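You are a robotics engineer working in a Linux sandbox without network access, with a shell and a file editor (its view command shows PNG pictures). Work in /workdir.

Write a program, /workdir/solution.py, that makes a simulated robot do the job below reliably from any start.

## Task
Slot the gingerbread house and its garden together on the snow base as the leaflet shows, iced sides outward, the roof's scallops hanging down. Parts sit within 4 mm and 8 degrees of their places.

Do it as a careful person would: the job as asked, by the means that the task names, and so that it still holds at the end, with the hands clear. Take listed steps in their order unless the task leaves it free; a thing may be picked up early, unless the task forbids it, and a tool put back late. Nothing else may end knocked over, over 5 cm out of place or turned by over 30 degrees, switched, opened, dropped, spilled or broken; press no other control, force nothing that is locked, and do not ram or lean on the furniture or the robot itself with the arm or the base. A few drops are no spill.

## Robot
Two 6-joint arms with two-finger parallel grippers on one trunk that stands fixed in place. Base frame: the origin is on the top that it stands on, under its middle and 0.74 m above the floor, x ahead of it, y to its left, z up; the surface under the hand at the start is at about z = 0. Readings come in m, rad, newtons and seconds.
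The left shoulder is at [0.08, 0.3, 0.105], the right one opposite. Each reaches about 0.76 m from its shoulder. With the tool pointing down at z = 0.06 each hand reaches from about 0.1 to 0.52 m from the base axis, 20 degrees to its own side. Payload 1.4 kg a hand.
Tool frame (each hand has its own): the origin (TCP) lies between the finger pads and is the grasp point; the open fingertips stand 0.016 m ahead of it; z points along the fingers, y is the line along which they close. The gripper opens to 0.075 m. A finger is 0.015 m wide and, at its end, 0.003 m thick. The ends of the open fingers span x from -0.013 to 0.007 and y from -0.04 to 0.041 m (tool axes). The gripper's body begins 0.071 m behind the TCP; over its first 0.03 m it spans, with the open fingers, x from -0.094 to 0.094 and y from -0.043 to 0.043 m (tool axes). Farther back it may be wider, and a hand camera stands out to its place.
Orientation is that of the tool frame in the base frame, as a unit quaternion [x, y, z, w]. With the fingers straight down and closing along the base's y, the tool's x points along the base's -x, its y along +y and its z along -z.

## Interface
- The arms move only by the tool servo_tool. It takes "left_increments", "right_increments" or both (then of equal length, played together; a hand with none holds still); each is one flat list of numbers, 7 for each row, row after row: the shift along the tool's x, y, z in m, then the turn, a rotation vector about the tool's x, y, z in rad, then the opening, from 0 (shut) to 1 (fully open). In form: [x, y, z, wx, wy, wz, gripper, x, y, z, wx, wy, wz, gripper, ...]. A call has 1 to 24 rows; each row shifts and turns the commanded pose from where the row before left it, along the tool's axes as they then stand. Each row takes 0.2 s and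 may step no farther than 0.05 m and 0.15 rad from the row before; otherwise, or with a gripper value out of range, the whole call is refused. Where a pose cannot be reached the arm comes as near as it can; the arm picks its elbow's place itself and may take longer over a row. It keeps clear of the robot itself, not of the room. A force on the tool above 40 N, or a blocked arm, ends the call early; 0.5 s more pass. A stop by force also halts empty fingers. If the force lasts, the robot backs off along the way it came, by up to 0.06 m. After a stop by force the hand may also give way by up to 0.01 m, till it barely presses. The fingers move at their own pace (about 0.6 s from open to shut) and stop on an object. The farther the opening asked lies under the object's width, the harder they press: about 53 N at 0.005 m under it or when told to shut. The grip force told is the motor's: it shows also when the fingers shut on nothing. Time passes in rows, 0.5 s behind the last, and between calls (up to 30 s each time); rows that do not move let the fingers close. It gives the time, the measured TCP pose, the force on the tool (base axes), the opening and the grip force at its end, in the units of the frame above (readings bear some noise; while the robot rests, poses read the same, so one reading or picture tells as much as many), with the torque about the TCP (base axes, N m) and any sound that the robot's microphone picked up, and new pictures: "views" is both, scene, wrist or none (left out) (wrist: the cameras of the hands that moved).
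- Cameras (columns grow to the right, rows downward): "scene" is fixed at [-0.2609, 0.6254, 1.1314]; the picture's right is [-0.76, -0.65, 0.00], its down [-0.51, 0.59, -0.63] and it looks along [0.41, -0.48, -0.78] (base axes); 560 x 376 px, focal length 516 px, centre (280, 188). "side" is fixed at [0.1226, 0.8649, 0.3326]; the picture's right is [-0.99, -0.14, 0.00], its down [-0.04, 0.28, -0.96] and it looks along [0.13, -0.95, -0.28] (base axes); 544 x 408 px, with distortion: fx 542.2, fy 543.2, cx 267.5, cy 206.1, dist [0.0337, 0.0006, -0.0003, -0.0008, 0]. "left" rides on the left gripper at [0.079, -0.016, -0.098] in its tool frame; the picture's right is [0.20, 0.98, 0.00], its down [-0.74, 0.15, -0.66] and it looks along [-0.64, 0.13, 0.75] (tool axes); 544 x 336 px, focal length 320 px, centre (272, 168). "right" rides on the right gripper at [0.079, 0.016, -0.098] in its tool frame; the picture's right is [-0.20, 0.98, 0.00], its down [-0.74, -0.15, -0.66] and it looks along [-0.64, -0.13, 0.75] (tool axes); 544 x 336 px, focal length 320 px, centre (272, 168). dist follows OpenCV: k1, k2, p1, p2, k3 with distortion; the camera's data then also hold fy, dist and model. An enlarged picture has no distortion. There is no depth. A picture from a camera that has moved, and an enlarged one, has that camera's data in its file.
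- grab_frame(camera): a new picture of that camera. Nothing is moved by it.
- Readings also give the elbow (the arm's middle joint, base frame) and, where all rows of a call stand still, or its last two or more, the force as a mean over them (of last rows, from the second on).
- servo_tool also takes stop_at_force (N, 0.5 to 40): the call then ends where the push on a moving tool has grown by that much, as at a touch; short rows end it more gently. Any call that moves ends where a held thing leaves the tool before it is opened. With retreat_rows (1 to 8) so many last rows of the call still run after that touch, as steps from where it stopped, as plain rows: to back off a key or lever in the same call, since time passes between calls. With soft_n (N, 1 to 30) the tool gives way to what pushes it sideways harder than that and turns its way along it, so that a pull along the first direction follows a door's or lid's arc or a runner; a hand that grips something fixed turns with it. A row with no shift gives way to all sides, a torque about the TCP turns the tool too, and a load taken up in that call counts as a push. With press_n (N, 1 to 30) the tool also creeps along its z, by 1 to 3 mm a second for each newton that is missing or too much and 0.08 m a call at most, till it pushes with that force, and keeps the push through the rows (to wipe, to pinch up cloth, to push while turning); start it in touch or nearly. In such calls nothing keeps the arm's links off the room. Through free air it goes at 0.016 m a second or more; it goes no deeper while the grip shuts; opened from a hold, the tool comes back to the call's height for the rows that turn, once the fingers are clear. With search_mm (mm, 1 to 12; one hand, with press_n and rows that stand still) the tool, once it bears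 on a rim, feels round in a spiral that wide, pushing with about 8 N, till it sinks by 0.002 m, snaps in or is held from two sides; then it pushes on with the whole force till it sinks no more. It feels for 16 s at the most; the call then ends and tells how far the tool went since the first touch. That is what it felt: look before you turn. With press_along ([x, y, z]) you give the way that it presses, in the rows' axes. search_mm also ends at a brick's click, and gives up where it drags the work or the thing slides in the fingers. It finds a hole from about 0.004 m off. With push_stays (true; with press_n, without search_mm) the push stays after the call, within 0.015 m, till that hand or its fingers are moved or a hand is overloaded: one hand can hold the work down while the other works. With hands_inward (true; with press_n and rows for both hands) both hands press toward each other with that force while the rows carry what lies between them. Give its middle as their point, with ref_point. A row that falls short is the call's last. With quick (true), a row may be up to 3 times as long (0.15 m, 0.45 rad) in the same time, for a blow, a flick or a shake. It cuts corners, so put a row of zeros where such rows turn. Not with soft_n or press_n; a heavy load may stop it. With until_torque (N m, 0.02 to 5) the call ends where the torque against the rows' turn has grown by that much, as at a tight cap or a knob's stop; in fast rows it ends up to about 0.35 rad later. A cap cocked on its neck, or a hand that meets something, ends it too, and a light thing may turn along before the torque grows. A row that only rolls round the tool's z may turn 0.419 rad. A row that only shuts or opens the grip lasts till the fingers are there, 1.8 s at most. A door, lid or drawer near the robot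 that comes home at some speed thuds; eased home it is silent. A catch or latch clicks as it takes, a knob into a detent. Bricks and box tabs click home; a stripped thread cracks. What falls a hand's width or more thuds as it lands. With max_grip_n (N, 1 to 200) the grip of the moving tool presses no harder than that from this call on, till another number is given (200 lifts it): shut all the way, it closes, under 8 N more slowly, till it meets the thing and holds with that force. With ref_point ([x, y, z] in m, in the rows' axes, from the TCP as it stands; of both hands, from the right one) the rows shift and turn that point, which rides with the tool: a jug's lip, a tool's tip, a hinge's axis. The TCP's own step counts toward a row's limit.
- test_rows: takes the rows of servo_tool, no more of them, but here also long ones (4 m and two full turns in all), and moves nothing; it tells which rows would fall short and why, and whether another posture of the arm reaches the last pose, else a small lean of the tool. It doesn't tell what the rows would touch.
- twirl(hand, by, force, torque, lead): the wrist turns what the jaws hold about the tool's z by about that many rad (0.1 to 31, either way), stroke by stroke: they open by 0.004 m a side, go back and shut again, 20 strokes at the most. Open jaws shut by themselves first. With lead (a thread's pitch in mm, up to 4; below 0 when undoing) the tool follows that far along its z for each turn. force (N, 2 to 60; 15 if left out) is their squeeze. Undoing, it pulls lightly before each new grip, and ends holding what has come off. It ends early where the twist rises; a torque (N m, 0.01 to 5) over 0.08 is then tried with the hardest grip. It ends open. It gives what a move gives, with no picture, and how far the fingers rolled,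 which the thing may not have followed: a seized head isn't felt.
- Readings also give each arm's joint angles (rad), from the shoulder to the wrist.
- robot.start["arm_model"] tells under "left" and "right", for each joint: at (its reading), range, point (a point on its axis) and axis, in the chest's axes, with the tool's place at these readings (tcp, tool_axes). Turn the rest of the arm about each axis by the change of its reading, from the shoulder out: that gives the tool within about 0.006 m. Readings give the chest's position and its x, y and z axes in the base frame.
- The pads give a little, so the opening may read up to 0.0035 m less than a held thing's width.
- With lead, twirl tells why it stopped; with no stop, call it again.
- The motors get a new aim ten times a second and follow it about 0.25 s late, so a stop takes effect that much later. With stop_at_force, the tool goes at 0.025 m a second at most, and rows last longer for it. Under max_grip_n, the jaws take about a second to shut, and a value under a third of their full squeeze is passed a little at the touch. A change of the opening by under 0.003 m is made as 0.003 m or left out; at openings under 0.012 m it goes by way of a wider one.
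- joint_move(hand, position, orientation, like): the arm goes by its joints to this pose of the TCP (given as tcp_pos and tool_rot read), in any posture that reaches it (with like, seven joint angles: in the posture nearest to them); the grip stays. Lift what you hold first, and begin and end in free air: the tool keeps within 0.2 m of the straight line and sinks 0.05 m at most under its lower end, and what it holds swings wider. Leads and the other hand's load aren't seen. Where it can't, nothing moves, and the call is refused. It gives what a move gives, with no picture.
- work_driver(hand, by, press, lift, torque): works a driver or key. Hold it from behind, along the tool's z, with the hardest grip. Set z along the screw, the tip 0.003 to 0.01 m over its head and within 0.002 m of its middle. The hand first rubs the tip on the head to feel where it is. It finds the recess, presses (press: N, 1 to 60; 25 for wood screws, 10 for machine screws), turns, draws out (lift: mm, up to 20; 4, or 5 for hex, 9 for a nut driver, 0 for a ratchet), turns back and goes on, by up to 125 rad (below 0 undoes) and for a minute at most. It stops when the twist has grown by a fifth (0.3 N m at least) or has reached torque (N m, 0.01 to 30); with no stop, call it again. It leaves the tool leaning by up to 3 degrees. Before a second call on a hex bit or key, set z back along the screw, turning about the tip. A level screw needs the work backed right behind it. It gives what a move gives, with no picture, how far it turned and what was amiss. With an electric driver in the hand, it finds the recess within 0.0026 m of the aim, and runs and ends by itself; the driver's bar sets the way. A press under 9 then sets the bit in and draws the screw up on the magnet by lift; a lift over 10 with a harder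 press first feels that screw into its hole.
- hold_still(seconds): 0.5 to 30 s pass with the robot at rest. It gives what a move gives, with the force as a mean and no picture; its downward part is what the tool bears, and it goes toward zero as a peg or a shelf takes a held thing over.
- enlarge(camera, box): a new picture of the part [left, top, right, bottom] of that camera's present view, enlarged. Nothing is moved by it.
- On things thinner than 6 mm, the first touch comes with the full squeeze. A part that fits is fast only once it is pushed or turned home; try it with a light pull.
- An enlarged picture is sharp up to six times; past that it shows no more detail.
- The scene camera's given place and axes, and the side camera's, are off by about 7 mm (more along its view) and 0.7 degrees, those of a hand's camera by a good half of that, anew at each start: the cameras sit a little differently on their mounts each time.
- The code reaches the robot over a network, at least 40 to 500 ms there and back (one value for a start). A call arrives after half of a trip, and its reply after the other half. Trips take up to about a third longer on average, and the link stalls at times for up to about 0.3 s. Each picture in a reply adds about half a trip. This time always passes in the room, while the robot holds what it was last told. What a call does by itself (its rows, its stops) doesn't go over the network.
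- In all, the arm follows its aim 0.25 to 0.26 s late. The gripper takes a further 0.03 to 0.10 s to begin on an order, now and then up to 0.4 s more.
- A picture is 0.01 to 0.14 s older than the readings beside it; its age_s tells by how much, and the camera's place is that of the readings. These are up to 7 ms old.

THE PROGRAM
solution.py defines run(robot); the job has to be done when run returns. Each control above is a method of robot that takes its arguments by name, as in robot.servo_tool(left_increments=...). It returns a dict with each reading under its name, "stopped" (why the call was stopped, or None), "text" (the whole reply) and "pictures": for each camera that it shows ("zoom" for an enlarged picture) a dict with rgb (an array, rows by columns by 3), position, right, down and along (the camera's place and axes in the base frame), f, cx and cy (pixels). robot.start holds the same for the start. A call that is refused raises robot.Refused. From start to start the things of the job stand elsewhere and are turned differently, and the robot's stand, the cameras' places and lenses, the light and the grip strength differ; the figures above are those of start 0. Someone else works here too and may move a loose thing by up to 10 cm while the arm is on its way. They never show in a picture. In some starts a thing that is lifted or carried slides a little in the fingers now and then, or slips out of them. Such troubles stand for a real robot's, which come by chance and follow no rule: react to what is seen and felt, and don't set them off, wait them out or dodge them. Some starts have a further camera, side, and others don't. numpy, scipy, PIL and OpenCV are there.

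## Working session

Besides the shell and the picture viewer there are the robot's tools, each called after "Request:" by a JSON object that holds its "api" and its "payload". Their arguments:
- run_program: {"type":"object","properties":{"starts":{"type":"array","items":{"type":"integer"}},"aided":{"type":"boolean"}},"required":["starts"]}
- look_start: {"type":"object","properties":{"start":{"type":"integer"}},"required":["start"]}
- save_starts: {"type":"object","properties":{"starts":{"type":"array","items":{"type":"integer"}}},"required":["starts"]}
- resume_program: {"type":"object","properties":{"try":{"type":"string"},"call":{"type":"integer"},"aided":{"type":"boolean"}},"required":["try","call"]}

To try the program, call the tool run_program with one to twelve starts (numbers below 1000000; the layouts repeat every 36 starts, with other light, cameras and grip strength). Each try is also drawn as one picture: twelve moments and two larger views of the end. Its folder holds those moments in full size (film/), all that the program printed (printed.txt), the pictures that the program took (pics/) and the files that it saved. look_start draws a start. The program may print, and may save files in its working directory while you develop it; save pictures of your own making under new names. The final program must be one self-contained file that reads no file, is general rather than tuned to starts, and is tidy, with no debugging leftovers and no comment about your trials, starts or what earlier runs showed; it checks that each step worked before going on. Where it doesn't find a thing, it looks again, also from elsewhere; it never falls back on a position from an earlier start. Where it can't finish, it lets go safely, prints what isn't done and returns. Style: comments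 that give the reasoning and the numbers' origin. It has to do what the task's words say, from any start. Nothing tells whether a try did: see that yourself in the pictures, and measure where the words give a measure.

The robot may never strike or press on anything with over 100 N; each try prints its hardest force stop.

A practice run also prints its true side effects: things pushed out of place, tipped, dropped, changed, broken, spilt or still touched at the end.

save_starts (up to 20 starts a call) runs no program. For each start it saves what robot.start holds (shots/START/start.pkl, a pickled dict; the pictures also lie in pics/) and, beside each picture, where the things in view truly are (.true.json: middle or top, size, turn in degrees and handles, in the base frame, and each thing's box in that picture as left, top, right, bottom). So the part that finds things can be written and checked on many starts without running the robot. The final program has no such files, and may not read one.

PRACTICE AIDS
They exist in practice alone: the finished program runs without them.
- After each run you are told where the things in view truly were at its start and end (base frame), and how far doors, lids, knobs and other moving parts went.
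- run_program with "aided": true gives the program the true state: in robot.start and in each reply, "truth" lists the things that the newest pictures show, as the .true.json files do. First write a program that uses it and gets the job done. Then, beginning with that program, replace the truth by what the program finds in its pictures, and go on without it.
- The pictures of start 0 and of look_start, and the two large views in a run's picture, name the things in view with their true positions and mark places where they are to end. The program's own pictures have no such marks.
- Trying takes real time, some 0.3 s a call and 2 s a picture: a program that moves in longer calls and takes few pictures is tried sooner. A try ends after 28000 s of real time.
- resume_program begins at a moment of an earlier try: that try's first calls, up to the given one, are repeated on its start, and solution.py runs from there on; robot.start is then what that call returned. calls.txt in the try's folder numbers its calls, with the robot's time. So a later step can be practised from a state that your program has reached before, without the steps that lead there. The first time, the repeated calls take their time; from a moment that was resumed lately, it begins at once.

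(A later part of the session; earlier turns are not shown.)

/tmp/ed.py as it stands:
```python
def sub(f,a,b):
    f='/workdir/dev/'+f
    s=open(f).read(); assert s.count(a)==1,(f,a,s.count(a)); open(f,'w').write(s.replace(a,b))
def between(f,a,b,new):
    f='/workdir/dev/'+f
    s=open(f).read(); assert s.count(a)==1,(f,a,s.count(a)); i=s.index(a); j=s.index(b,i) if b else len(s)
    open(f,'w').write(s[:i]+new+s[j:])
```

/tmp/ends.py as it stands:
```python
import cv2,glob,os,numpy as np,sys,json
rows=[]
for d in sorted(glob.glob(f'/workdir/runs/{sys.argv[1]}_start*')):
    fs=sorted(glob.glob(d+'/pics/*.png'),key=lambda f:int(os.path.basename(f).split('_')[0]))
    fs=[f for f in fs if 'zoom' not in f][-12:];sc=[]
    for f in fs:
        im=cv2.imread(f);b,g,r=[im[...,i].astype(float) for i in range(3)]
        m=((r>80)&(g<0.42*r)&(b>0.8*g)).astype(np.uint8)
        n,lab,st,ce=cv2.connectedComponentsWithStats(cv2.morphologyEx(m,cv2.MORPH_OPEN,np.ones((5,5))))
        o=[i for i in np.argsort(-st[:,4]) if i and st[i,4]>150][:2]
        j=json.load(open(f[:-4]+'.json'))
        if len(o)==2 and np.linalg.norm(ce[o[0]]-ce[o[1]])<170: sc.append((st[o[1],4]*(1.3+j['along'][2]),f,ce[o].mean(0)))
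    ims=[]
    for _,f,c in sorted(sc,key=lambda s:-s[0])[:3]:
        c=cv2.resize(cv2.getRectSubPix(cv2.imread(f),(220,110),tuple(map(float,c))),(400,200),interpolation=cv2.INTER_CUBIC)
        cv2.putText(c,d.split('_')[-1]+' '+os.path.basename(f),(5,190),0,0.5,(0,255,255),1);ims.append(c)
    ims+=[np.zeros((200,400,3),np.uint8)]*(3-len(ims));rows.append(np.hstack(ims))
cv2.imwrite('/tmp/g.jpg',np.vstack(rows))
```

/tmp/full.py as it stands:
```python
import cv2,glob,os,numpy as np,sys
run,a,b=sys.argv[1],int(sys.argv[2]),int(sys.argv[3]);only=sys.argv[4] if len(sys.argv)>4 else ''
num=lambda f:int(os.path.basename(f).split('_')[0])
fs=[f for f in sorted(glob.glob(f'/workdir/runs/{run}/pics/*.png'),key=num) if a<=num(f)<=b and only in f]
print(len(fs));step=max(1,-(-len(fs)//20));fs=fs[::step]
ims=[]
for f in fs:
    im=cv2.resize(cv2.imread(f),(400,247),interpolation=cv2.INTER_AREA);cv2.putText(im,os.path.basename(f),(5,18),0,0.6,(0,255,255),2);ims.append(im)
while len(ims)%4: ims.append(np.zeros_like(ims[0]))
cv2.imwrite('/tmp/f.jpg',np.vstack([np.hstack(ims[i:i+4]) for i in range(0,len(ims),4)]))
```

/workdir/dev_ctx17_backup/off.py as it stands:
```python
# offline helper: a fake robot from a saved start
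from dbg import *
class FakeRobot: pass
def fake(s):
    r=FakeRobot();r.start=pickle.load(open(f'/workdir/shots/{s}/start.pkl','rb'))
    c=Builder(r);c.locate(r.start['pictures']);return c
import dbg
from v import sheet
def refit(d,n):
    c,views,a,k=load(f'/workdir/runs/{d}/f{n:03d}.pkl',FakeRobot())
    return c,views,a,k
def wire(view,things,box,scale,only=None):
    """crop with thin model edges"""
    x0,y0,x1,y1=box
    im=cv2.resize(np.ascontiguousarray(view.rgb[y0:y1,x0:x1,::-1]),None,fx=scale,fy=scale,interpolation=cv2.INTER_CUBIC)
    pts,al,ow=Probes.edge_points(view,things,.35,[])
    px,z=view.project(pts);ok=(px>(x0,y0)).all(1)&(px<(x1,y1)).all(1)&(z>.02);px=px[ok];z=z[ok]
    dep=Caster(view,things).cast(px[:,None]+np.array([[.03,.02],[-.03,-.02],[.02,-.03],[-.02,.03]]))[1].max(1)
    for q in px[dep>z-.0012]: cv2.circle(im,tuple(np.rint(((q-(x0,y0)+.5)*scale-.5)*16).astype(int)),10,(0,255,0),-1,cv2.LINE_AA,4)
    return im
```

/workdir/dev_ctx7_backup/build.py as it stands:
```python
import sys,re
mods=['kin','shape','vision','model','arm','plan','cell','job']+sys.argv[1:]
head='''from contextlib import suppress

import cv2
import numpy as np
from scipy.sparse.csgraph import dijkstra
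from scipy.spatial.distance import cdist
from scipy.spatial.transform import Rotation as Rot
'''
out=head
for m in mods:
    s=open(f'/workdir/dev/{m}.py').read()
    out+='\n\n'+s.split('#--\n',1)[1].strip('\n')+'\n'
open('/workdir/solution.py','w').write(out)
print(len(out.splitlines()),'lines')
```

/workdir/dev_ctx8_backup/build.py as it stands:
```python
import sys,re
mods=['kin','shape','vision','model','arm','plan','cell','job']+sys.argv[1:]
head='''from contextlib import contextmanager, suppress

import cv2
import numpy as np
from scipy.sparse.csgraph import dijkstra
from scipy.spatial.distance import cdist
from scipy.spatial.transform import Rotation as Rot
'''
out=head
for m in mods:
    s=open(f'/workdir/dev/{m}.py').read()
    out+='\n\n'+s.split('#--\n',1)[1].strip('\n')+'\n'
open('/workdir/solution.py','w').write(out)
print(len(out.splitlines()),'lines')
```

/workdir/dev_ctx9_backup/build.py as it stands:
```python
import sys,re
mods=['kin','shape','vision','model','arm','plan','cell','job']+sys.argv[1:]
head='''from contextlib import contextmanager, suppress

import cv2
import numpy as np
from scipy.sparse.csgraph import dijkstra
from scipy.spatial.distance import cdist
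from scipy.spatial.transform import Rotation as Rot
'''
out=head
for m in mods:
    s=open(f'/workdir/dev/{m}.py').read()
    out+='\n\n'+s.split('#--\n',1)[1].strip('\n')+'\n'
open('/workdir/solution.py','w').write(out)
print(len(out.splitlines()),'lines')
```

```bash
cd /workdir/dev && python3 build.py && awk 'length>130' ../solution.py; python3 /tmp/smoke.py; grep -nE "pickle|truth|np\.load|imwrite|CHECKP" ../solution.py; cp ../solution.py ../solution_final_v2.py; rm -rf /workdir/dev_ctx17_backup; cp -r /workdir/dev /workdir/dev_ctx17_backup
```

```text
2370 lines
[]
```

Request:
{"api": "run_program", "payload": {"starts": [26,27,28,29,30]}}

```text
start 26: the program ran to its end; ended at 1932 s after 1142 calls; force stops 0; side effects: none; picture: runs/077_start26/film.png
truly, at the start (base frame, m): gingerbread side wall middle [0.24, 0.25, 0.047], turned -90.0 degrees; gingerbread side wall middle [0.31, 0.25, 0.047], turned -90.0 degrees; gingerbread door gable middle [0.4, -0.2, 0.071], turned -90.0 degrees; gingerbread window gable middle [0.475, -0.2, 0.071], turned -90.0 degrees; gingerbread roof panel middle [0.39, 0.25, 0.045], turned -90.0 degrees; gingerbread roof panel middle [0.465, 0.25, 0.045], turned -90.0 degrees; gingerbread ridge strip middle [0.3, 0.392, 0.026], turned -90.0 degrees; gingerbread chimney middle [0.462, -0.428, 0.01], turned 168.0 degrees; gumdrop middle [0.195, -0.242, 0.008], turned -99.0 degrees; peppermint stick middle [0.385, -0.345, 0.042], turned -90.0 degrees; gingerbread fence middle [0.24, -0.155, 0.03], turned -90.0 degrees; gumdrop middle [0.33, -0.31, 0.02], turned 27.0 degrees; peppermint stick middle [0.455, -0.345, 0.042], turned -90.0 degrees; gingerbread fence middle [0.24, -0.245, 0.03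], turned -90.0 degrees; gingerbread fir tree middle [0.32, -0.155, 0.05], turned -90.0 degrees; gingerbread man middle [0.32, -0.24, 0.047], turned -90.0 degrees
truly, at the end (base frame, m): gingerbread side wall middle [0.394, -0.019, 0.052], turned 0.0 degrees; gingerbread side wall middle [0.394, 0.071, 0.052], turned -180.0 degrees; gingerbread door gable middle [0.342, 0.026, 0.086], turned -90.0 degrees; gingerbread window gable middle [0.446, 0.026, 0.086], turned 90.0 degrees; gingerbread roof panel middle [0.395, 0.067, 0.106], turned -180.0 degrees; gingerbread roof panel middle [0.394, -0.015, 0.106], turned 0.0 degrees; gingerbread ridge strip middle [0.394, 0.027, 0.14], turned -90.0 degrees; gingerbread chimney middle [0.394, 0.027, 0.159], turned 0.0 degrees; gumdrop middle [0.363, 0.027, 0.152], turned 151.0 degrees; peppermint stick middle [0.302, 0.051, 0.047], turned -150.0 degrees; gingerbread fence middle [0.238, -0.035, 0.035], turned -90.0 degrees; gumdrop middle [0.425, 0.027, 0.152], turned -35.0 degrees; peppermint stick middle [0.302, -0.001, 0.047], turned -180.0 degrees; gingerbread fence middle [0.238, 0.084, 0.035], turned -90.0 degrees; gingerbread fir tree middle [0.288, 0.096, 0.055], turned -90.0 degrees; gingerbread man middle [0.288, -0.048, 0.052], turned -90.0 degrees
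The house and its garden stand.

start 27: the program ran to its end; ended at 2216 s after 1129 calls; force stops 0; side effects: none; picture: runs/077_start27/film.png
truly, at the start (base frame, m): gingerbread side wall middle [0.24, 0.25, 0.047], turned -90.0 degrees; gingerbread side wall middle [0.31, 0.25, 0.047], turned -90.0 degrees; gingerbread door gable middle [0.4, -0.2, 0.071], turned -90.0 degrees; gingerbread window gable middle [0.475, -0.2, 0.071], turned -90.0 degrees; gingerbread roof panel middle [0.39, 0.25, 0.045], turned -90.0 degrees; gingerbread roof panel middle [0.465, 0.25, 0.045], turned -90.0 degrees; gingerbread ridge strip middle [0.3, 0.392, 0.026], turned -90.0 degrees; gingerbread chimney middle [0.284, -0.227, 0.027], turned -94.0 degrees; gumdrop middle [0.277, -0.353, 0.02], turned -124.0 degrees; peppermint stick middle [0.385, -0.345, 0.042], turned -90.0 degrees; gingerbread fence middle [0.24, -0.155, 0.03], turned -90.0 degrees; peppermint stick middle [0.455, -0.345, 0.042], turned -90.0 degrees; gingerbread fence middle [0.24, -0.245, 0.03], turned -90.0 degrees; gingerbread fir tree middle [0.32, -0.155, 0.05], turned -90.0 degrees; gingerbread man middle [0.32, -0.24, 0.047], turned -90.0 degrees; snow base middle [0.35, 0.025, 0.018], turned -90.0 degrees
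truly, at the end (base frame, m): gingerbread side wall middle [0.394, -0.021, 0.052], turned 0.0 degrees; gingerbread side wall middle [0.395, 0.069, 0.052], turned -180.0 degrees; gingerbread door gable middle [0.342, 0.025, 0.086], turned -90.0 degrees; gingerbread window gable middle [0.446, 0.025, 0.086], turned 90.0 degrees; gingerbread roof panel middle [0.395, 0.065, 0.106], turned 180.0 degrees; gingerbread roof panel middle [0.394, -0.016, 0.106], turned 0.0 degrees; gingerbread ridge strip middle [0.394, 0.025, 0.14], turned -90.0 degrees; gingerbread chimney middle [0.394, 0.025, 0.159], turned -90.0 degrees; gumdrop middle [0.426, 0.026, 0.152], turned 83.0 degrees; peppermint stick middle [0.302, 0.05, 0.047], turned -15.0 degrees; gingerbread fence middle [0.238, 0.084, 0.035], turned -90.0 degrees; gumdrop middle [0.364, 0.025, 0.152], turned -153.0 degrees; peppermint stick middle [0.302, -0.001, 0.047], turned 179.0 degrees; gingerbread fence middle [0.238, -0.035, 0.035], turned -90.0 degrees; gingerbread fir tree middle [0.288, 0.096, 0.055], turned -90.0 degrees; gingerbread man middle [0.288, -0.048, 0.052], turned -90.0 degrees
The house and its garden stand.

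start 28: the program ran to its end; ended at 2189 s after 1287 calls; force stops 0; side effects: none; picture: runs/077_start28/film.png
truly, at the start (base frame, m): gingerbread side wall middle [0.24, 0.25, 0.047], turned -90.0 degrees; gingerbread side wall middle [0.31, 0.25, 0.047], turned -90.0 degrees; gingerbread door gable middle [0.4, -0.2, 0.071], turned -90.0 degrees; gingerbread window gable middle [0.475, -0.2, 0.071], turned -90.0 degrees; gingerbread roof panel middle [0.39, 0.25, 0.045], turned -90.0 degrees; gingerbread roof panel middle [0.465, 0.25, 0.045], turned -90.0 degrees; gingerbread ridge strip middle [0.3, 0.392, 0.026], turned -90.0 degrees; gingerbread chimney middle [0.353, -0.122, 0.027], turned -81.0 degrees; gumdrop middle [0.286, -0.222, 0.02], turned -133.0 degrees; peppermint stick middle [0.385, -0.345, 0.042], turned -90.0 degrees; gingerbread fence middle [0.24, -0.155, 0.03], turned -90.0 degrees; gumdrop middle [0.279, -0.411, 0.008], turned 2.0 degrees; peppermint stick middle [0.455, -0.345, 0.042], turned -90.0 degrees; gingerbread fence middle [0.24, -0.245, 0.03], turned -90.0 degrees; gingerbread fir tree middle [0.32, -0.155, 0.05], turned -90.0 degrees; gingerbread man middle [0.32, -0.24, 0.047], turned -90.0 degrees
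truly, at the end (base frame, m): gingerbread side wall middle [0.394, -0.019, 0.052], turned 0.0 degrees; gingerbread side wall middle [0.394, 0.071, 0.052], turned -180.0 degrees; gingerbread door gable middle [0.342, 0.026, 0.086], turned -90.0 degrees; gingerbread window gable middle [0.446, 0.026, 0.086], turned 90.0 degrees; gingerbread roof panel middle [0.394, 0.067, 0.106], turned -180.0 degrees; gingerbread roof panel middle [0.394, -0.015, 0.106], turned 0.0 degrees; gingerbread ridge strip middle [0.394, 0.027, 0.14], turned -90.0 degrees; gingerbread chimney middle [0.394, 0.027, 0.159], turned 90.0 degrees; gumdrop middle [0.425, 0.027, 0.152], turned 160.0 degrees; peppermint stick middle [0.301, 0.05, 0.047], turned -15.0 degrees; gingerbread fence middle [0.238, 0.084, 0.035], turned -90.0 degrees; gumdrop middle [0.362, 0.027, 0.152], turned 66.0 degrees; peppermint stick middle [0.302, -0.001, 0.047], turned -180.0 degrees; gingerbread fence middle [0.238, -0.035, 0.035], turned -90.0 degrees; gingerbread fir tree middle [0.287, 0.097, 0.055], turned -90.0 degrees; gingerbread man middle [0.288, -0.047, 0.052], turned -90.0 degrees
The house and its garden stand.

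start 29: the program ran to its end; ended at 2441 s after 1311 calls; force stops 0; side effects: none; picture: runs/077_start29/film.png
truly, at the start (base frame, m): gingerbread side wall middle [0.24, 0.25, 0.047], turned -90.0 degrees; gingerbread side wall middle [0.31, 0.25, 0.047], turned -90.0 degrees; gingerbread door gable middle [0.4, -0.2, 0.071], turned -90.0 degrees; gingerbread window gable middle [0.475, -0.2, 0.071], turned -90.0 degrees; gingerbread roof panel middle [0.39, 0.25, 0.045], turned -90.0 degrees; gingerbread roof panel middle [0.465, 0.25, 0.045], turned -90.0 degrees; gingerbread ridge strip middle [0.3, 0.392, 0.026], turned -90.0 degrees; gingerbread chimney middle [0.292, -0.161, 0.027], turned 177.0 degrees; gumdrop middle [0.334, -0.287, 0.02], turned 174.0 degrees; peppermint stick middle [0.385, -0.345, 0.042], turned -90.0 degrees; gingerbread fence middle [0.24, -0.155, 0.03], turned -90.0 degrees; gumdrop middle [0.271, -0.228, 0.02], turned 104.0 degrees; peppermint stick middle [0.455, -0.345, 0.042], turned -90.0 degrees; gingerbread fence middle [0.24, -0.245, 0.03], turned -90.0 degrees; gingerbread fir tree middle [0.32, -0.155, 0.05], turned -90.0 degrees; gingerbread man middle [0.32, -0.24, 0.047], turned -90.0 degrees
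truly, at the end (base frame, m): gingerbread side wall middle [0.395, -0.019, 0.052], turned 0.0 degrees; gingerbread side wall middle [0.395, 0.071, 0.052], turned -180.0 degrees; gingerbread door gable middle [0.343, 0.026, 0.086], turned -90.0 degrees; gingerbread window gable middle [0.447, 0.026, 0.086], turned 90.0 degrees; gingerbread roof panel middle [0.395, 0.067, 0.106], turned -180.0 degrees; gingerbread roof panel middle [0.395, -0.015, 0.106], turned 0.0 degrees; gingerbread ridge strip middle [0.395, 0.027, 0.14], turned -90.0 degrees; gingerbread chimney middle [0.395, 0.027, 0.159], turned -179.0 degrees; gumdrop middle [0.364, 0.027, 0.152], turned 125.0 degrees; peppermint stick middle [0.302, 0.05, 0.047], turned -15.0 degrees; gingerbread fence middle [0.238, -0.035, 0.035], turned -90.0 degrees; gumdrop middle [0.426, 0.027, 0.152], turned 13.0 degrees; peppermint stick middle [0.302, -0.001, 0.047], turned 180.0 degrees; gingerbread fence middle [0.238, 0.084, 0.035], turned -90.0 degrees; gingerbread fir tree middle [0.289, 0.096, 0.055], turned -90.0 degrees; gingerbread man middle [0.288, -0.048, 0.052], turned -90.0 degrees
chimney: the chimney is not where it should be
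The house and its garden stand.

start 30: the program ran to its end; ended at 4031 s after 2038 calls; force stops 0; side effects: none; picture: runs/077_start30/film.png
truly, at the start (base frame, m): gingerbread side wall middle [0.24, 0.3, 0.047], turned -90.0 degrees; gingerbread side wall middle [0.31, 0.3, 0.047], turned -90.0 degrees; gingerbread door gable middle [0.4, -0.15, 0.071], turned -90.0 degrees; gingerbread window gable middle [0.475, -0.15, 0.071], turned -90.0 degrees; gingerbread roof panel middle [0.39, 0.3, 0.045], turned -90.0 degrees; gingerbread roof panel middle [0.465, 0.3, 0.045], turned -90.0 degrees; gingerbread ridge strip middle [0.3, 0.442, 0.026], turned -90.0 degrees; gingerbread chimney middle [0.377, -0.339, 0.027], turned 116.0 degrees; gumdrop middle [0.314, -0.362, 0.008], turned -172.0 degrees; peppermint stick middle [0.385, -0.295, 0.042], turned -90.0 degrees; gingerbread fence middle [0.24, -0.105, 0.03], turned -90.0 degrees; gumdrop middle [0.394, -0.255, 0.02], turned 6.0 degrees; peppermint stick middle [0.455, -0.295, 0.042], turned -90.0 degrees; gingerbread fence middle [0.24, -0.195, 0.03], turned -90.0 degrees; gingerbread fir tree middle [0.32, -0.105, 0.05], turned -90.0 degrees; gingerbread man middle [0.32, -0.19, 0.047], turned -90.0 degrees
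truly, at the end (base frame, m): gingerbread side wall middle [0.395, 0.121, 0.052], turned -180.0 degrees; gingerbread side wall middle [0.395, 0.031, 0.052], turned 0.0 degrees; gingerbread door gable middle [0.342, 0.076, 0.086], turned -90.0 degrees; gingerbread window gable middle [0.446, 0.076, 0.086], turned 90.0 degrees; gingerbread roof panel middle [0.394, 0.035, 0.106], turned 0.0 degrees; gingerbread roof panel middle [0.394, 0.117, 0.106], turned -180.0 degrees; gingerbread ridge strip middle [0.395, 0.077, 0.14], turned -90.0 degrees; gingerbread chimney middle [0.395, 0.077, 0.159], turned 90.0 degrees; gumdrop middle [0.365, 0.077, 0.152], turned -120.0 degrees; peppermint stick middle [0.301, 0.1, 0.047], turned -15.0 degrees; gingerbread fence middle [0.238, 0.135, 0.035], turned -90.0 degrees; gumdrop middle [0.426, 0.077, 0.152], turned 156.0 degrees; peppermint stick middle [0.302, 0.048, 0.047], turned 165.0 degrees; gingerbread fence middle [0.238, 0.015, 0.035], turned -90.0 degrees; gingerbread fir tree middle [0.315, -0.053, 0.029], turned 168.0 degrees; gingerbread man middle [0.3, -0.037, 0.036], turned -37.0 degrees
front gumdrop: the part has moved
tree: the tree is not where it should be
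tree: the tree is not where it should be
tree: no part was found that a hand can take there
man: the part could not be put anywhere
man: the man is not where it should be
man: no part was found that a hand can take there
tree: no part was found that a hand can take there
man: no part was found that a hand can take there
tree: no part was found that a hand can take there
man: no part was found that a hand can take there
tree: no part was found that a hand can take there
man: no part was found that a hand can take there
Not done: tree, man
```

```bash
cmp /workdir/solution.py /workdir/solution_final_v2.py && echo same; ls /tmp/ends.py /tmp/full.py /tmp/ed.py /tmp/smoke.py; cd /workdir/runs; ls -d 077*; ls 077_start30/pics | wc -l; python3 /tmp/ends.py 077; python3 /tmp/full.py 077_start30 950 1500 .png
```

```text
same
/tmp/ed.py
/tmp/ends.py
/tmp/full.py
/tmp/smoke.py
077_start26
077_start27
077_start28
077_start29
077_start30
1276
153
```

View /tmp/f.jpg

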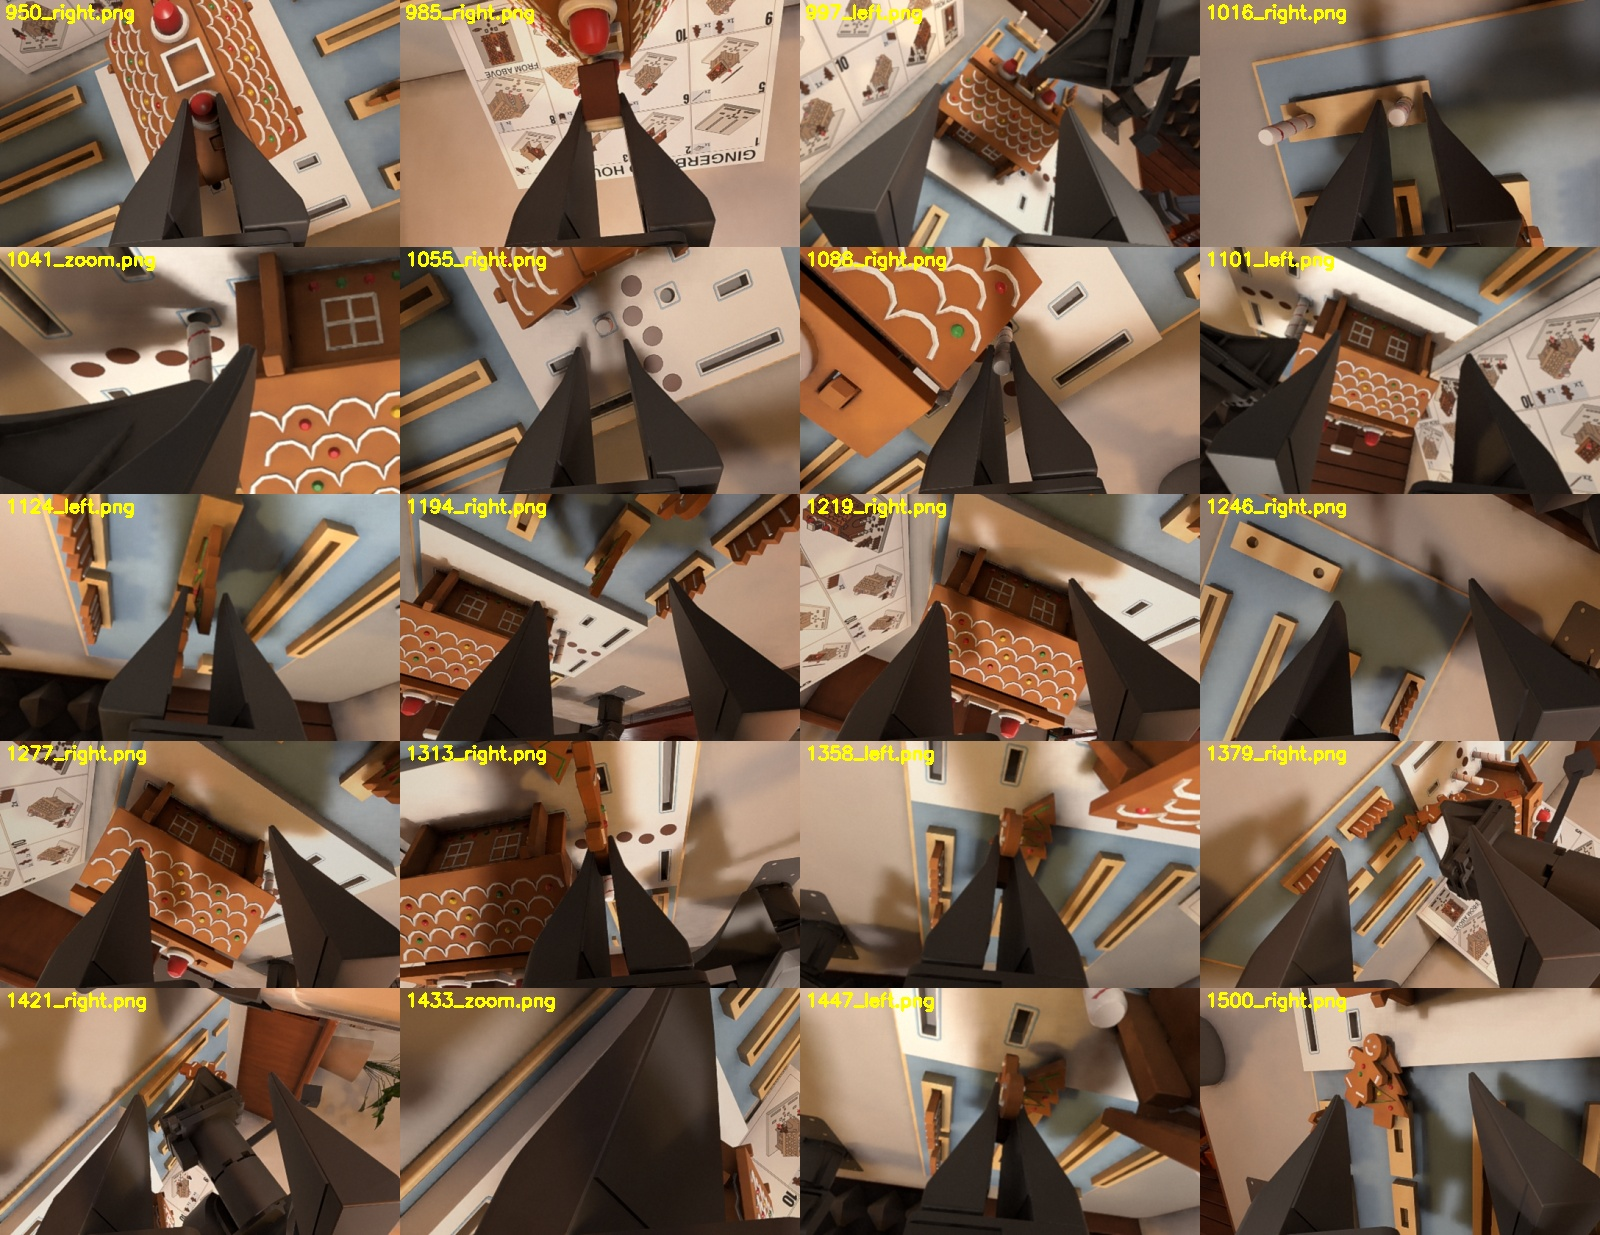

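```bash
cd /workdir; ls; cmp solution.py solution_final_v2.py && echo same; ls runs 2>/dev/null | tail -10
```

```text
dev
dev_ctx10_backup
dev_ctx12_backup
dev_ctx13_backup
dev_ctx14_backup
dev_ctx15_backup
dev_ctx16_backup
dev_ctx17_backup
dev_ctx7_backup
dev_ctx8_backup
dev_ctx9_backup
log.txt
pics
runs
shots
solution.py
solution_final_v1.py
solution_final_v2.py
start0
same
075_start18
075_start21
075_start24
075_start96
076_start21
077_start26
077_start27
077_start28
077_start29
077_start30
```

View /tmp/g.jpg

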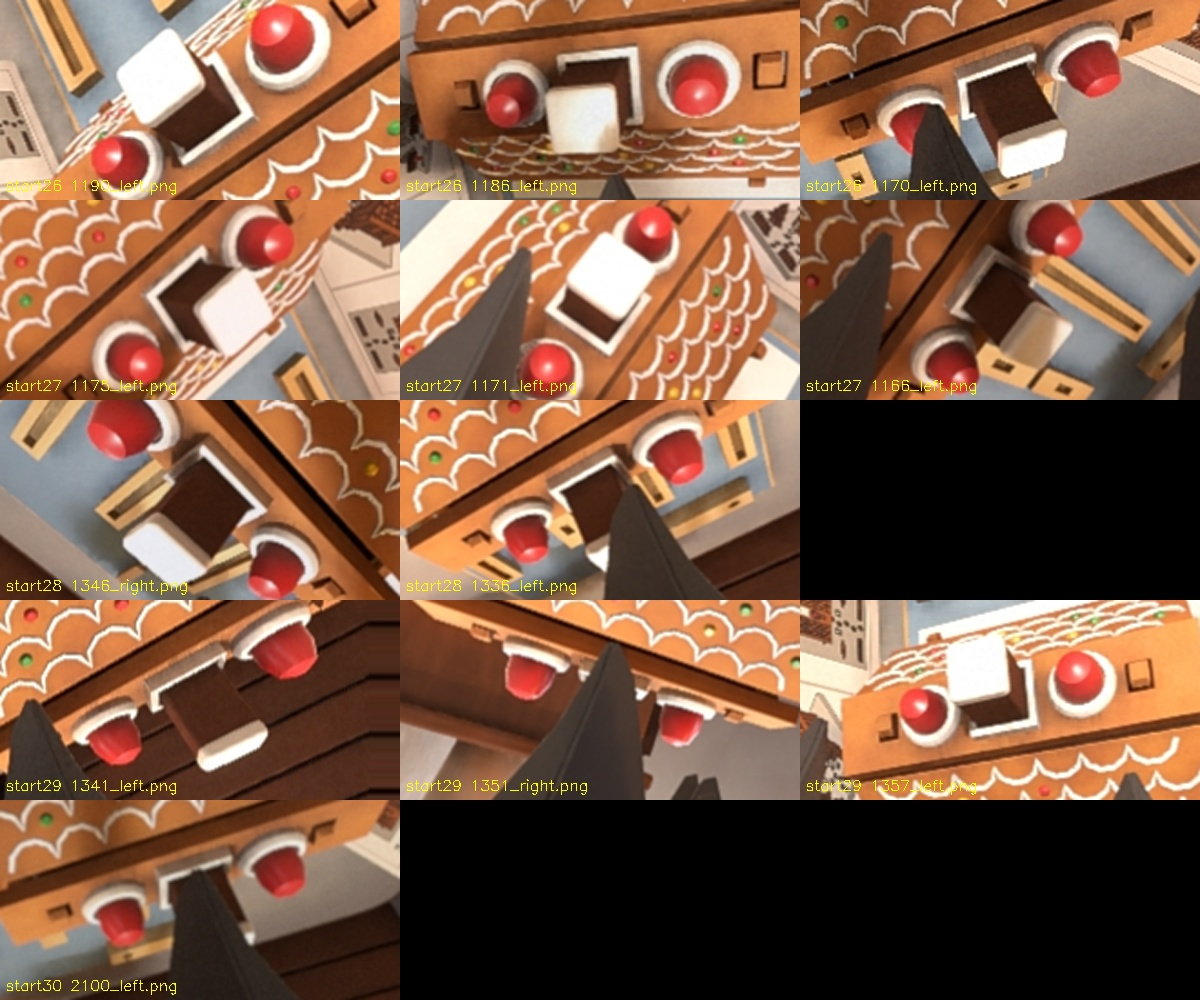

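```bash
cd /workdir/runs/077_start30; cat printed.txt | head -30; wc -l calls.txt; ls pics | awk -F_ '$1>=1100 && $1<=1360' | tr '\n' ' '; cd /workdir; python3 /tmp/full.py 077_start30 1110 1200 .png
```

```text
front gumdrop: the part has moved
tree: the tree is not where it should be
tree: the tree is not where it should be
tree: no part was found that a hand can take there
man: the part could not be put anywhere
man: the man is not where it should be
man: no part was found that a hand can take there
tree: no part was found that a hand can take there
man: no part was found that a hand can take there
tree: no part was found that a hand can take there
man: no part was found that a hand can take there
tree: no part was found that a hand can take there
man: no part was found that a hand can take there
Not done: tree, man
2038 calls.txt
1100_zoom.json 1100_zoom.png 1101_left.json 1101_left.png 1103_right.json 1103_right.png 1104_zoom.json 1104_zoom.png 1105_left.json 1105_left.png 1109_right.json 1109_right.png 1110_zoom.json 1110_zoom.png 1111_left.json 1111_left.png 1120_left.json 1120_left.png 1124_left.json 1124_left.png 1150_right.json 1150_right.png 1154_right.json 1154_right.png 1162_left.json 1162_left.png 1167_left.json 1167_left.png 1183_left.json 1183_left.png 1184_zoom.json 1184_zoom.png 1185_right.json 1185_right.png 1194_right.json 1194_right.png 1197_right.json 1197_right.png 1200_right.json 1200_right.png 1203_right.json 1203_right.png 1206_right.json 1206_right.png 1209_right.json 1209_right.png 1212_right.json 1212_right.png 1216_right.json 1216_right.png 1219_right.json 1219_right.png 1223_right.json 1223_right.png 1227_right.json 1227_right.png 1230_right.json 1230_right.png 1233_right.json 1233_right.png 1236_right.json 1236_right.png 1239_right.json 1239_right.png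 1242_right.json 1242_right.png 1246_right.json 1246_right.png 1250_right.json 1250_right.png 1255_right.json 1255_right.png 1259_right.json 1259_right.png 1262_right.json 1262_right.png 1266_right.json 1266_right.png 1270_right.json 1270_right.png 1274_right.json 1274_right.png 1277_right.json 1277_right.png 1281_right.json 1281_right.png 1284_right.json 1284_right.png 1288_right.json 1288_right.png 1292_right.json 1292_right.png 1296_right.json 1296_right.png 1300_right.json 1300_right.png 1302_right.json 1302_right.png 1313_right.json 1313_right.png 1314_zoom.json 1314_zoom.png 1315_left.json 1315_left.png 1328_left.json 1328_left.png 1331_left.json 1331_left.png 1345_left.json 1345_left.png 1346_zoom.json 1346_zoom.png 1347_right.json 1347_right.png 1358_left.json 1358_left.png 1359_zoom.json 1359_zoom.png 1360_right.json 1360_right.png 14
```

View /tmp/f.jpg

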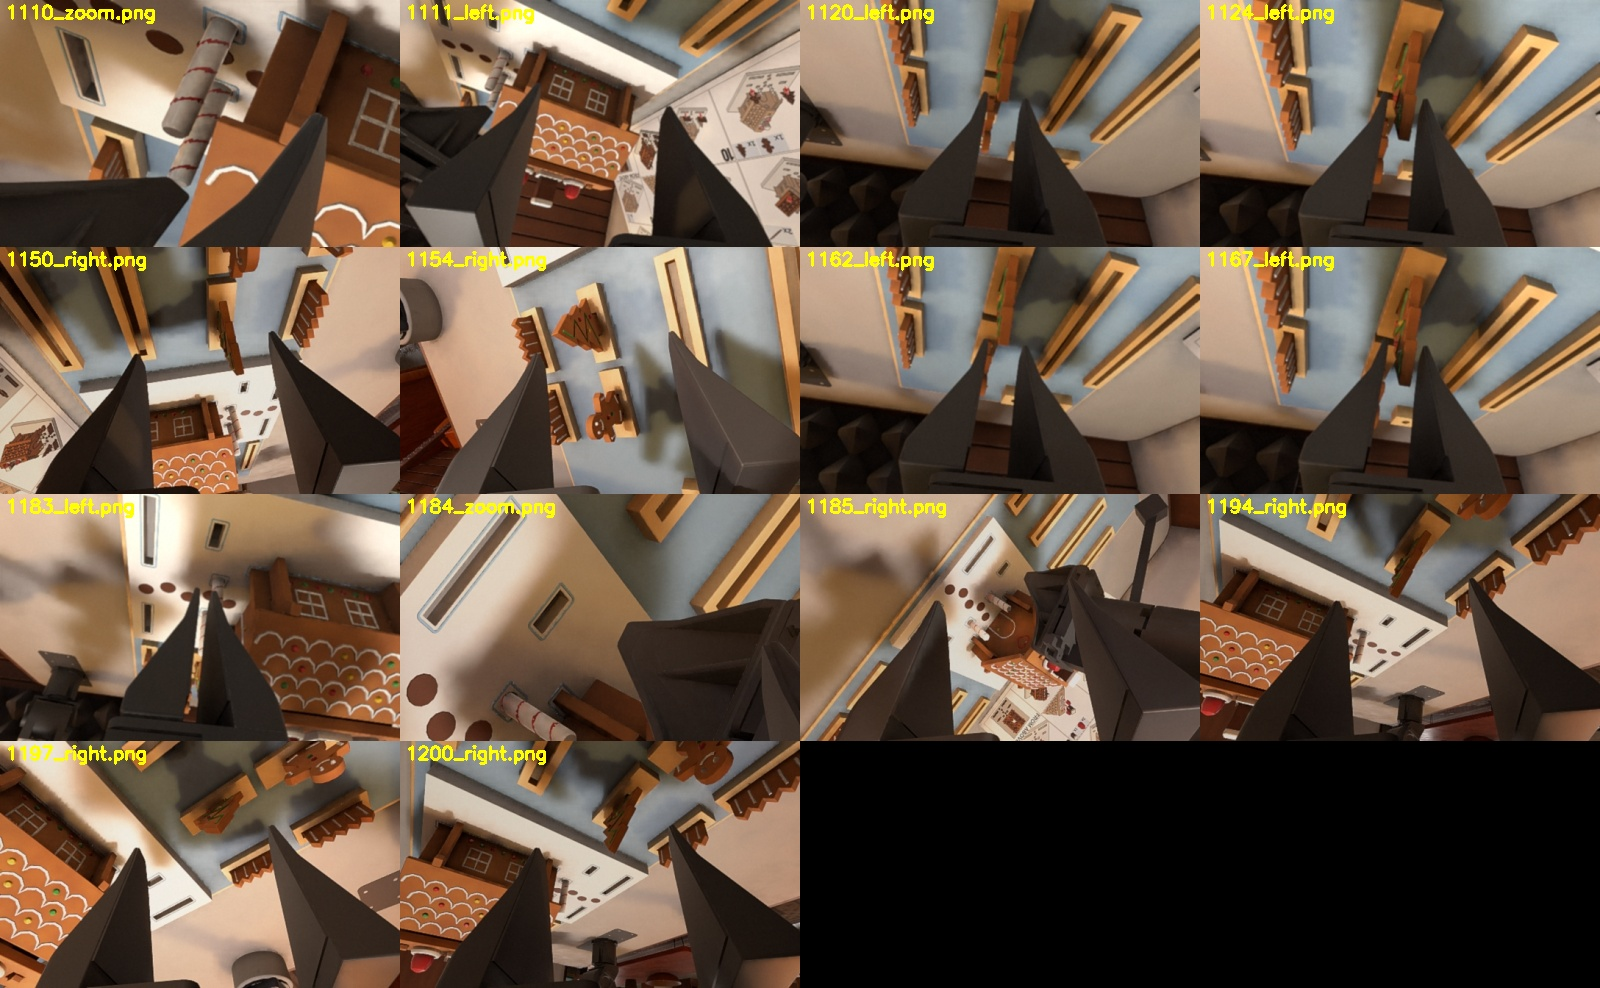

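```bash
cd /workdir/runs/077_start30; grep -n "" calls.txt | sed -n 1060,1150p | cut -c1-230
```

```text
1060:1060 1625.7 s servo_tool
1061:1061 1629.6 s servo_tool
1062:1062 1630.4 s joint_move
1063:1063 1630.4 s grab_frame
1064:1064 1631.6 s servo_tool
1065:1065 1632.4 s servo_tool
1066:1066 1634.7 s servo_tool
1067:1067 1634.8 s grab_frame
1068:1068 1636.0 s servo_tool
1069:1069 1636.7 s servo_tool
1070:1070 1637.5 s servo_tool
1071:1071 1638.2 s joint_move
1072:1072 1644.2 s servo_tool
1073:1073 1645.3 s servo_tool
1074:1074 1651.3 s servo_tool
1075:1075 1652.7 s servo_tool
1076:1076 1653.8 s servo_tool
1077:1077 1655.2 s servo_tool
1078:1078 1656.3 s servo_tool
1079:1079 1657.5 s servo_tool
1080:1080 1658.6 s servo_tool
1081:1081 1660.0 s servo_tool
1082:1082 1661.1 s servo_tool
1083:1083 1662.5 s servo_tool
1084:1084 1663.7 s servo_tool
1085:1085 1666.0 s servo_tool
1086:1086 1671.5 s servo_tool
1087:1087 1676.5 s servo_tool
1088:1088 1677.2 s joint_move
1089:1089 1678.4 s servo_tool
1090:1090 1684.0 s servo_tool
1091:1091 1684.7 s joint_move
1092:1092 1684.8 s grab_frame
1093:1093 1690.7 s servo_tool
1094:1094 1695.3 s servo_tool
1095:1095 1696.0 s joint_move
1096:1096 1696.1 s grab_frame
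1097:1097 1702.3 s servo_tool
1098:1098 1704.5 s servo_tool
1099:1099 1705.2 s joint_move
1100:1100 1706.4 s servo_tool
1101:1101 1711.8 s servo_tool
1102:1102 1716.8 s servo_tool
1103:1103 1717.6 s joint_move
1104:1104 1717.6 s grab_frame
1105:1105 1718.8 s servo_tool
1106:1106 1719.6 s servo_tool
1107:1107 1720.3 s servo_tool
1108:1108 1722.7 s servo_tool
1109:1109 1722.7 s grab_frame
1110:1110 1724.0 s servo_tool
1111:1111 1724.9 s servo_tool
1112:1112 1725.7 s joint_move
1113:1113 1726.9 s servo_tool
1114:1114 1728.6 s servo_tool
1115:1115 1730.6 s servo_tool
1116:1116 1731.4 s joint_move
1117:1117 1737.8 s servo_tool
1118:1118 1743.2 s servo_tool
1119:1119 1744.3 s servo_tool
1120:1120 1745.1 s joint_move
1121:1121 1751.2 s servo_tool
1122:1122 1754.2 s servo_tool
1123:1123 1754.9 s joint_move
1124:1124 1755.0 s grab_frame
1125:1125 1755.0 s enlarge
1126:1126 1755.1 s grab_frame
1127:1127 1759.2 s servo_tool
1128:1128 1761.5 s servo_tool
1129:1129 1765.7 s servo_tool
1130:1130 1766.5 s joint_move
1131:1131 1767.6 s servo_tool
1132:1132 1773.5 s servo_tool
1133:1133 1775.8 s servo_tool
1134:1134 1776.6 s joint_move
1135:1135 1776.6 s grab_frame
1136:1136 1779.9 s servo_tool
1137:1137 1780.7 s joint_move
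1138:1138 1780.7 s grab_frame
1139:1139 1785.3 s servo_tool
1140:1140 1786.0 s joint_move
1141:1141 1786.1 s grab_frame
1142:1142 1789.6 s servo_tool
1143:1143 1790.3 s joint_move
1144:1144 1790.4 s grab_frame
1145:1145 1798.1 s servo_tool
1146:1146 1798.9 s joint_move
1147:1147 1799.0 s grab_frame
1148:1148 1804.6 s servo_tool
1149:1149 1805.4 s joint_move
1150:1150 1805.4 s grab_frame
```

```bash
cd /workdir/dev; wc -l *.py; grep -n "def \|^class " job.py cell.py plan.py | head -150
```

```text
   330 arm.py
    27 build.py
    41 cal.py
     9 calp.py
   397 cell.py
   162 dbg.py
   593 job.py
   116 kin.py
   141 model.py
    20 off.py
   170 plan.py
     8 sh.py
   207 shape.py
    12 t.py
    16 tc.py
    49 v.py
   404 vision.py
    10 x.py
     4 x_full.py
    24 x_grip056.py
    11 x_res.py
  2751 total
job.py:25:class Lost(Exception):
job.py:29:def is_slotted(part):
job.py:34:def upright(part):
job.py:40:class Place:
job.py:44:    def __init__(self, name, kind, T, entry, anchors=(), over=()):
job.py:54:    def ties(self):
job.py:57:    def goal(self):
job.py:66:    def holds(self, part, T=None):
job.py:73:def leaflet():
job.py:92:class Leg:
job.py:95:    def __init__(self, arm, part, origin, place, c, symmetry):
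job.py:102:    def likeness(self, tools):
job.py:108:class Builder(Cell):
job.py:109:    def __init__(self, robot):
job.py:115:    def unseen(kind):
job.py:119:    def seek(self, part):
job.py:125:    def rests(self, part):
job.py:144:    def plan(self, part, place, rests=(), strict=True):
job.py:151:        def cost(arm, stop):
job.py:165:    def is_near(part, place):
job.py:168:    def spares(self, place):
job.py:174:    def next_leg(self, place):
job.py:189:    def aim(self, leg):
job.py:197:    def approach(self, leg):
job.py:217:    def close(leg):
job.py:237:    def options(self, leg, place):
job.py:244:    def stand_up(self, leg):
job.py:256:    def take(self, leg):
job.py:260:        def miss():
job.py:287:    def holding(self, leg):
job.py:301:    def lift(self, leg):
job.py:321:    def pictures(self, arm, points):
job.py:326:    def is_watched(self, arm):
job.py:332:    def look(self, arm, place, slip=0.001, touching=False):
job.py:347:    def bring(self, leg, place, again):
job.py:369:    def misses(arm, place):
job.py:376:    def above(arm, place, height):
job.py:384:    def insert(self, arm, place):
job.py:406:    def mesh(self, arm, place):
job.py:420:    def lower(self, arm, place):
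job.py:434:    def deliver(self, leg):
job.py:452:    def carry(self, leg):
job.py:460:    def inspect(self, arm, place):
job.py:470:    def confirm(self, place):
job.py:485:    def is_built_on(self, place):
job.py:488:    def judge(self, place):
job.py:494:    def trying(self, step):
job.py:505:    def fill(self, place):
job.py:525:    def review(self):
job.py:545:    def straighten(self, place):
job.py:564:    def is_open(self, place):
job.py:568:    def build(self):
job.py:585:def run(robot):
cell.py:19:class Cell:
cell.py:20:    def __init__(self, robot):
cell.py:29:    def scenery(self):
cell.py:40:    def hiders(self):
cell.py:44:    def fixtures(self, arm, spared):
cell.py:50:    def obstacles(self, arm):
cell.py:56:    def locate(self, pictures):
cell.py:93:    def stand_at(self, T):
cell.py:98:    def picture(self, hand, points=None):
cell.py:111:    def fit(self, views, focus=None, ties=(), touching=None, upsets=()):
cell.py:132:    def regain(self, arm, view, part):
cell.py:137:        def fitted(doubt):
cell.py:146:    def resting(part, T=None):
cell.py:155:    def attitudes(self, part):
cell.py:165:    def find_eye(self, arm, pictures):
cell.py:172:    def travel(self, arm, goal, margin=0.012):
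cell.py:184:    def needs(self, arm, poses):
cell.py:188:    def park(self, arm, blockers=()):
cell.py:196:    def make_room(self, arm, blockers=()):
cell.py:204:    def vantages(self, arm, points, facings, blockers=(), distance=(0.2, 0.6)):
cell.py:235:    def hidden(self, arm, cameras, points):
cell.py:246:    def watch(self, arm, *args, **options):
cell.py:256:    def wake(self):
cell.py:270:    def survey(self):
cell.py:279:    def snapshot(self, arm, points, facings, distance):
cell.py:288:    def onlooker(self, point):
cell.py:294:    def study(self, kind, T):
cell.py:308:    def glances(self, part, snapshots):
cell.py:313:    def likeness(self, part, snapshots):
cell.py:317:    def polish(self, focus, snapshots):
cell.py:326:    def weigh(self, part, guesses, snapshots, head_start=0.1):
cell.py:337:    def has_toppled(self, part, snapshots):
cell.py:345:    def spot(self, part, likely, allowed):
cell.py:352:        def tried(draws, attitude, count):
cell.py:370:    def find(self, part, likely):
plan.py:14:class Balls:
plan.py:18:    def __init__(self, middles, radii):
plan.py:22:    def distance(self, points, within):
plan.py:33:def gaps(points, radii, things, most=0.02):
plan.py:46:def clearance(arm, q, opening, things, load=None, most=0.02, sway=0.0):
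plan.py:62:def span(a, b):
plan.py:66:def route(arm, goal, things, load, margin=0.012):
plan.py:68:    def gap(q):
plan.py:106:class Grasps:
plan.py:110:    def __init__(self, kind):
plan.py:150:def grasp_costs(arm, tools, back, opening, place, things, strict=True):
```

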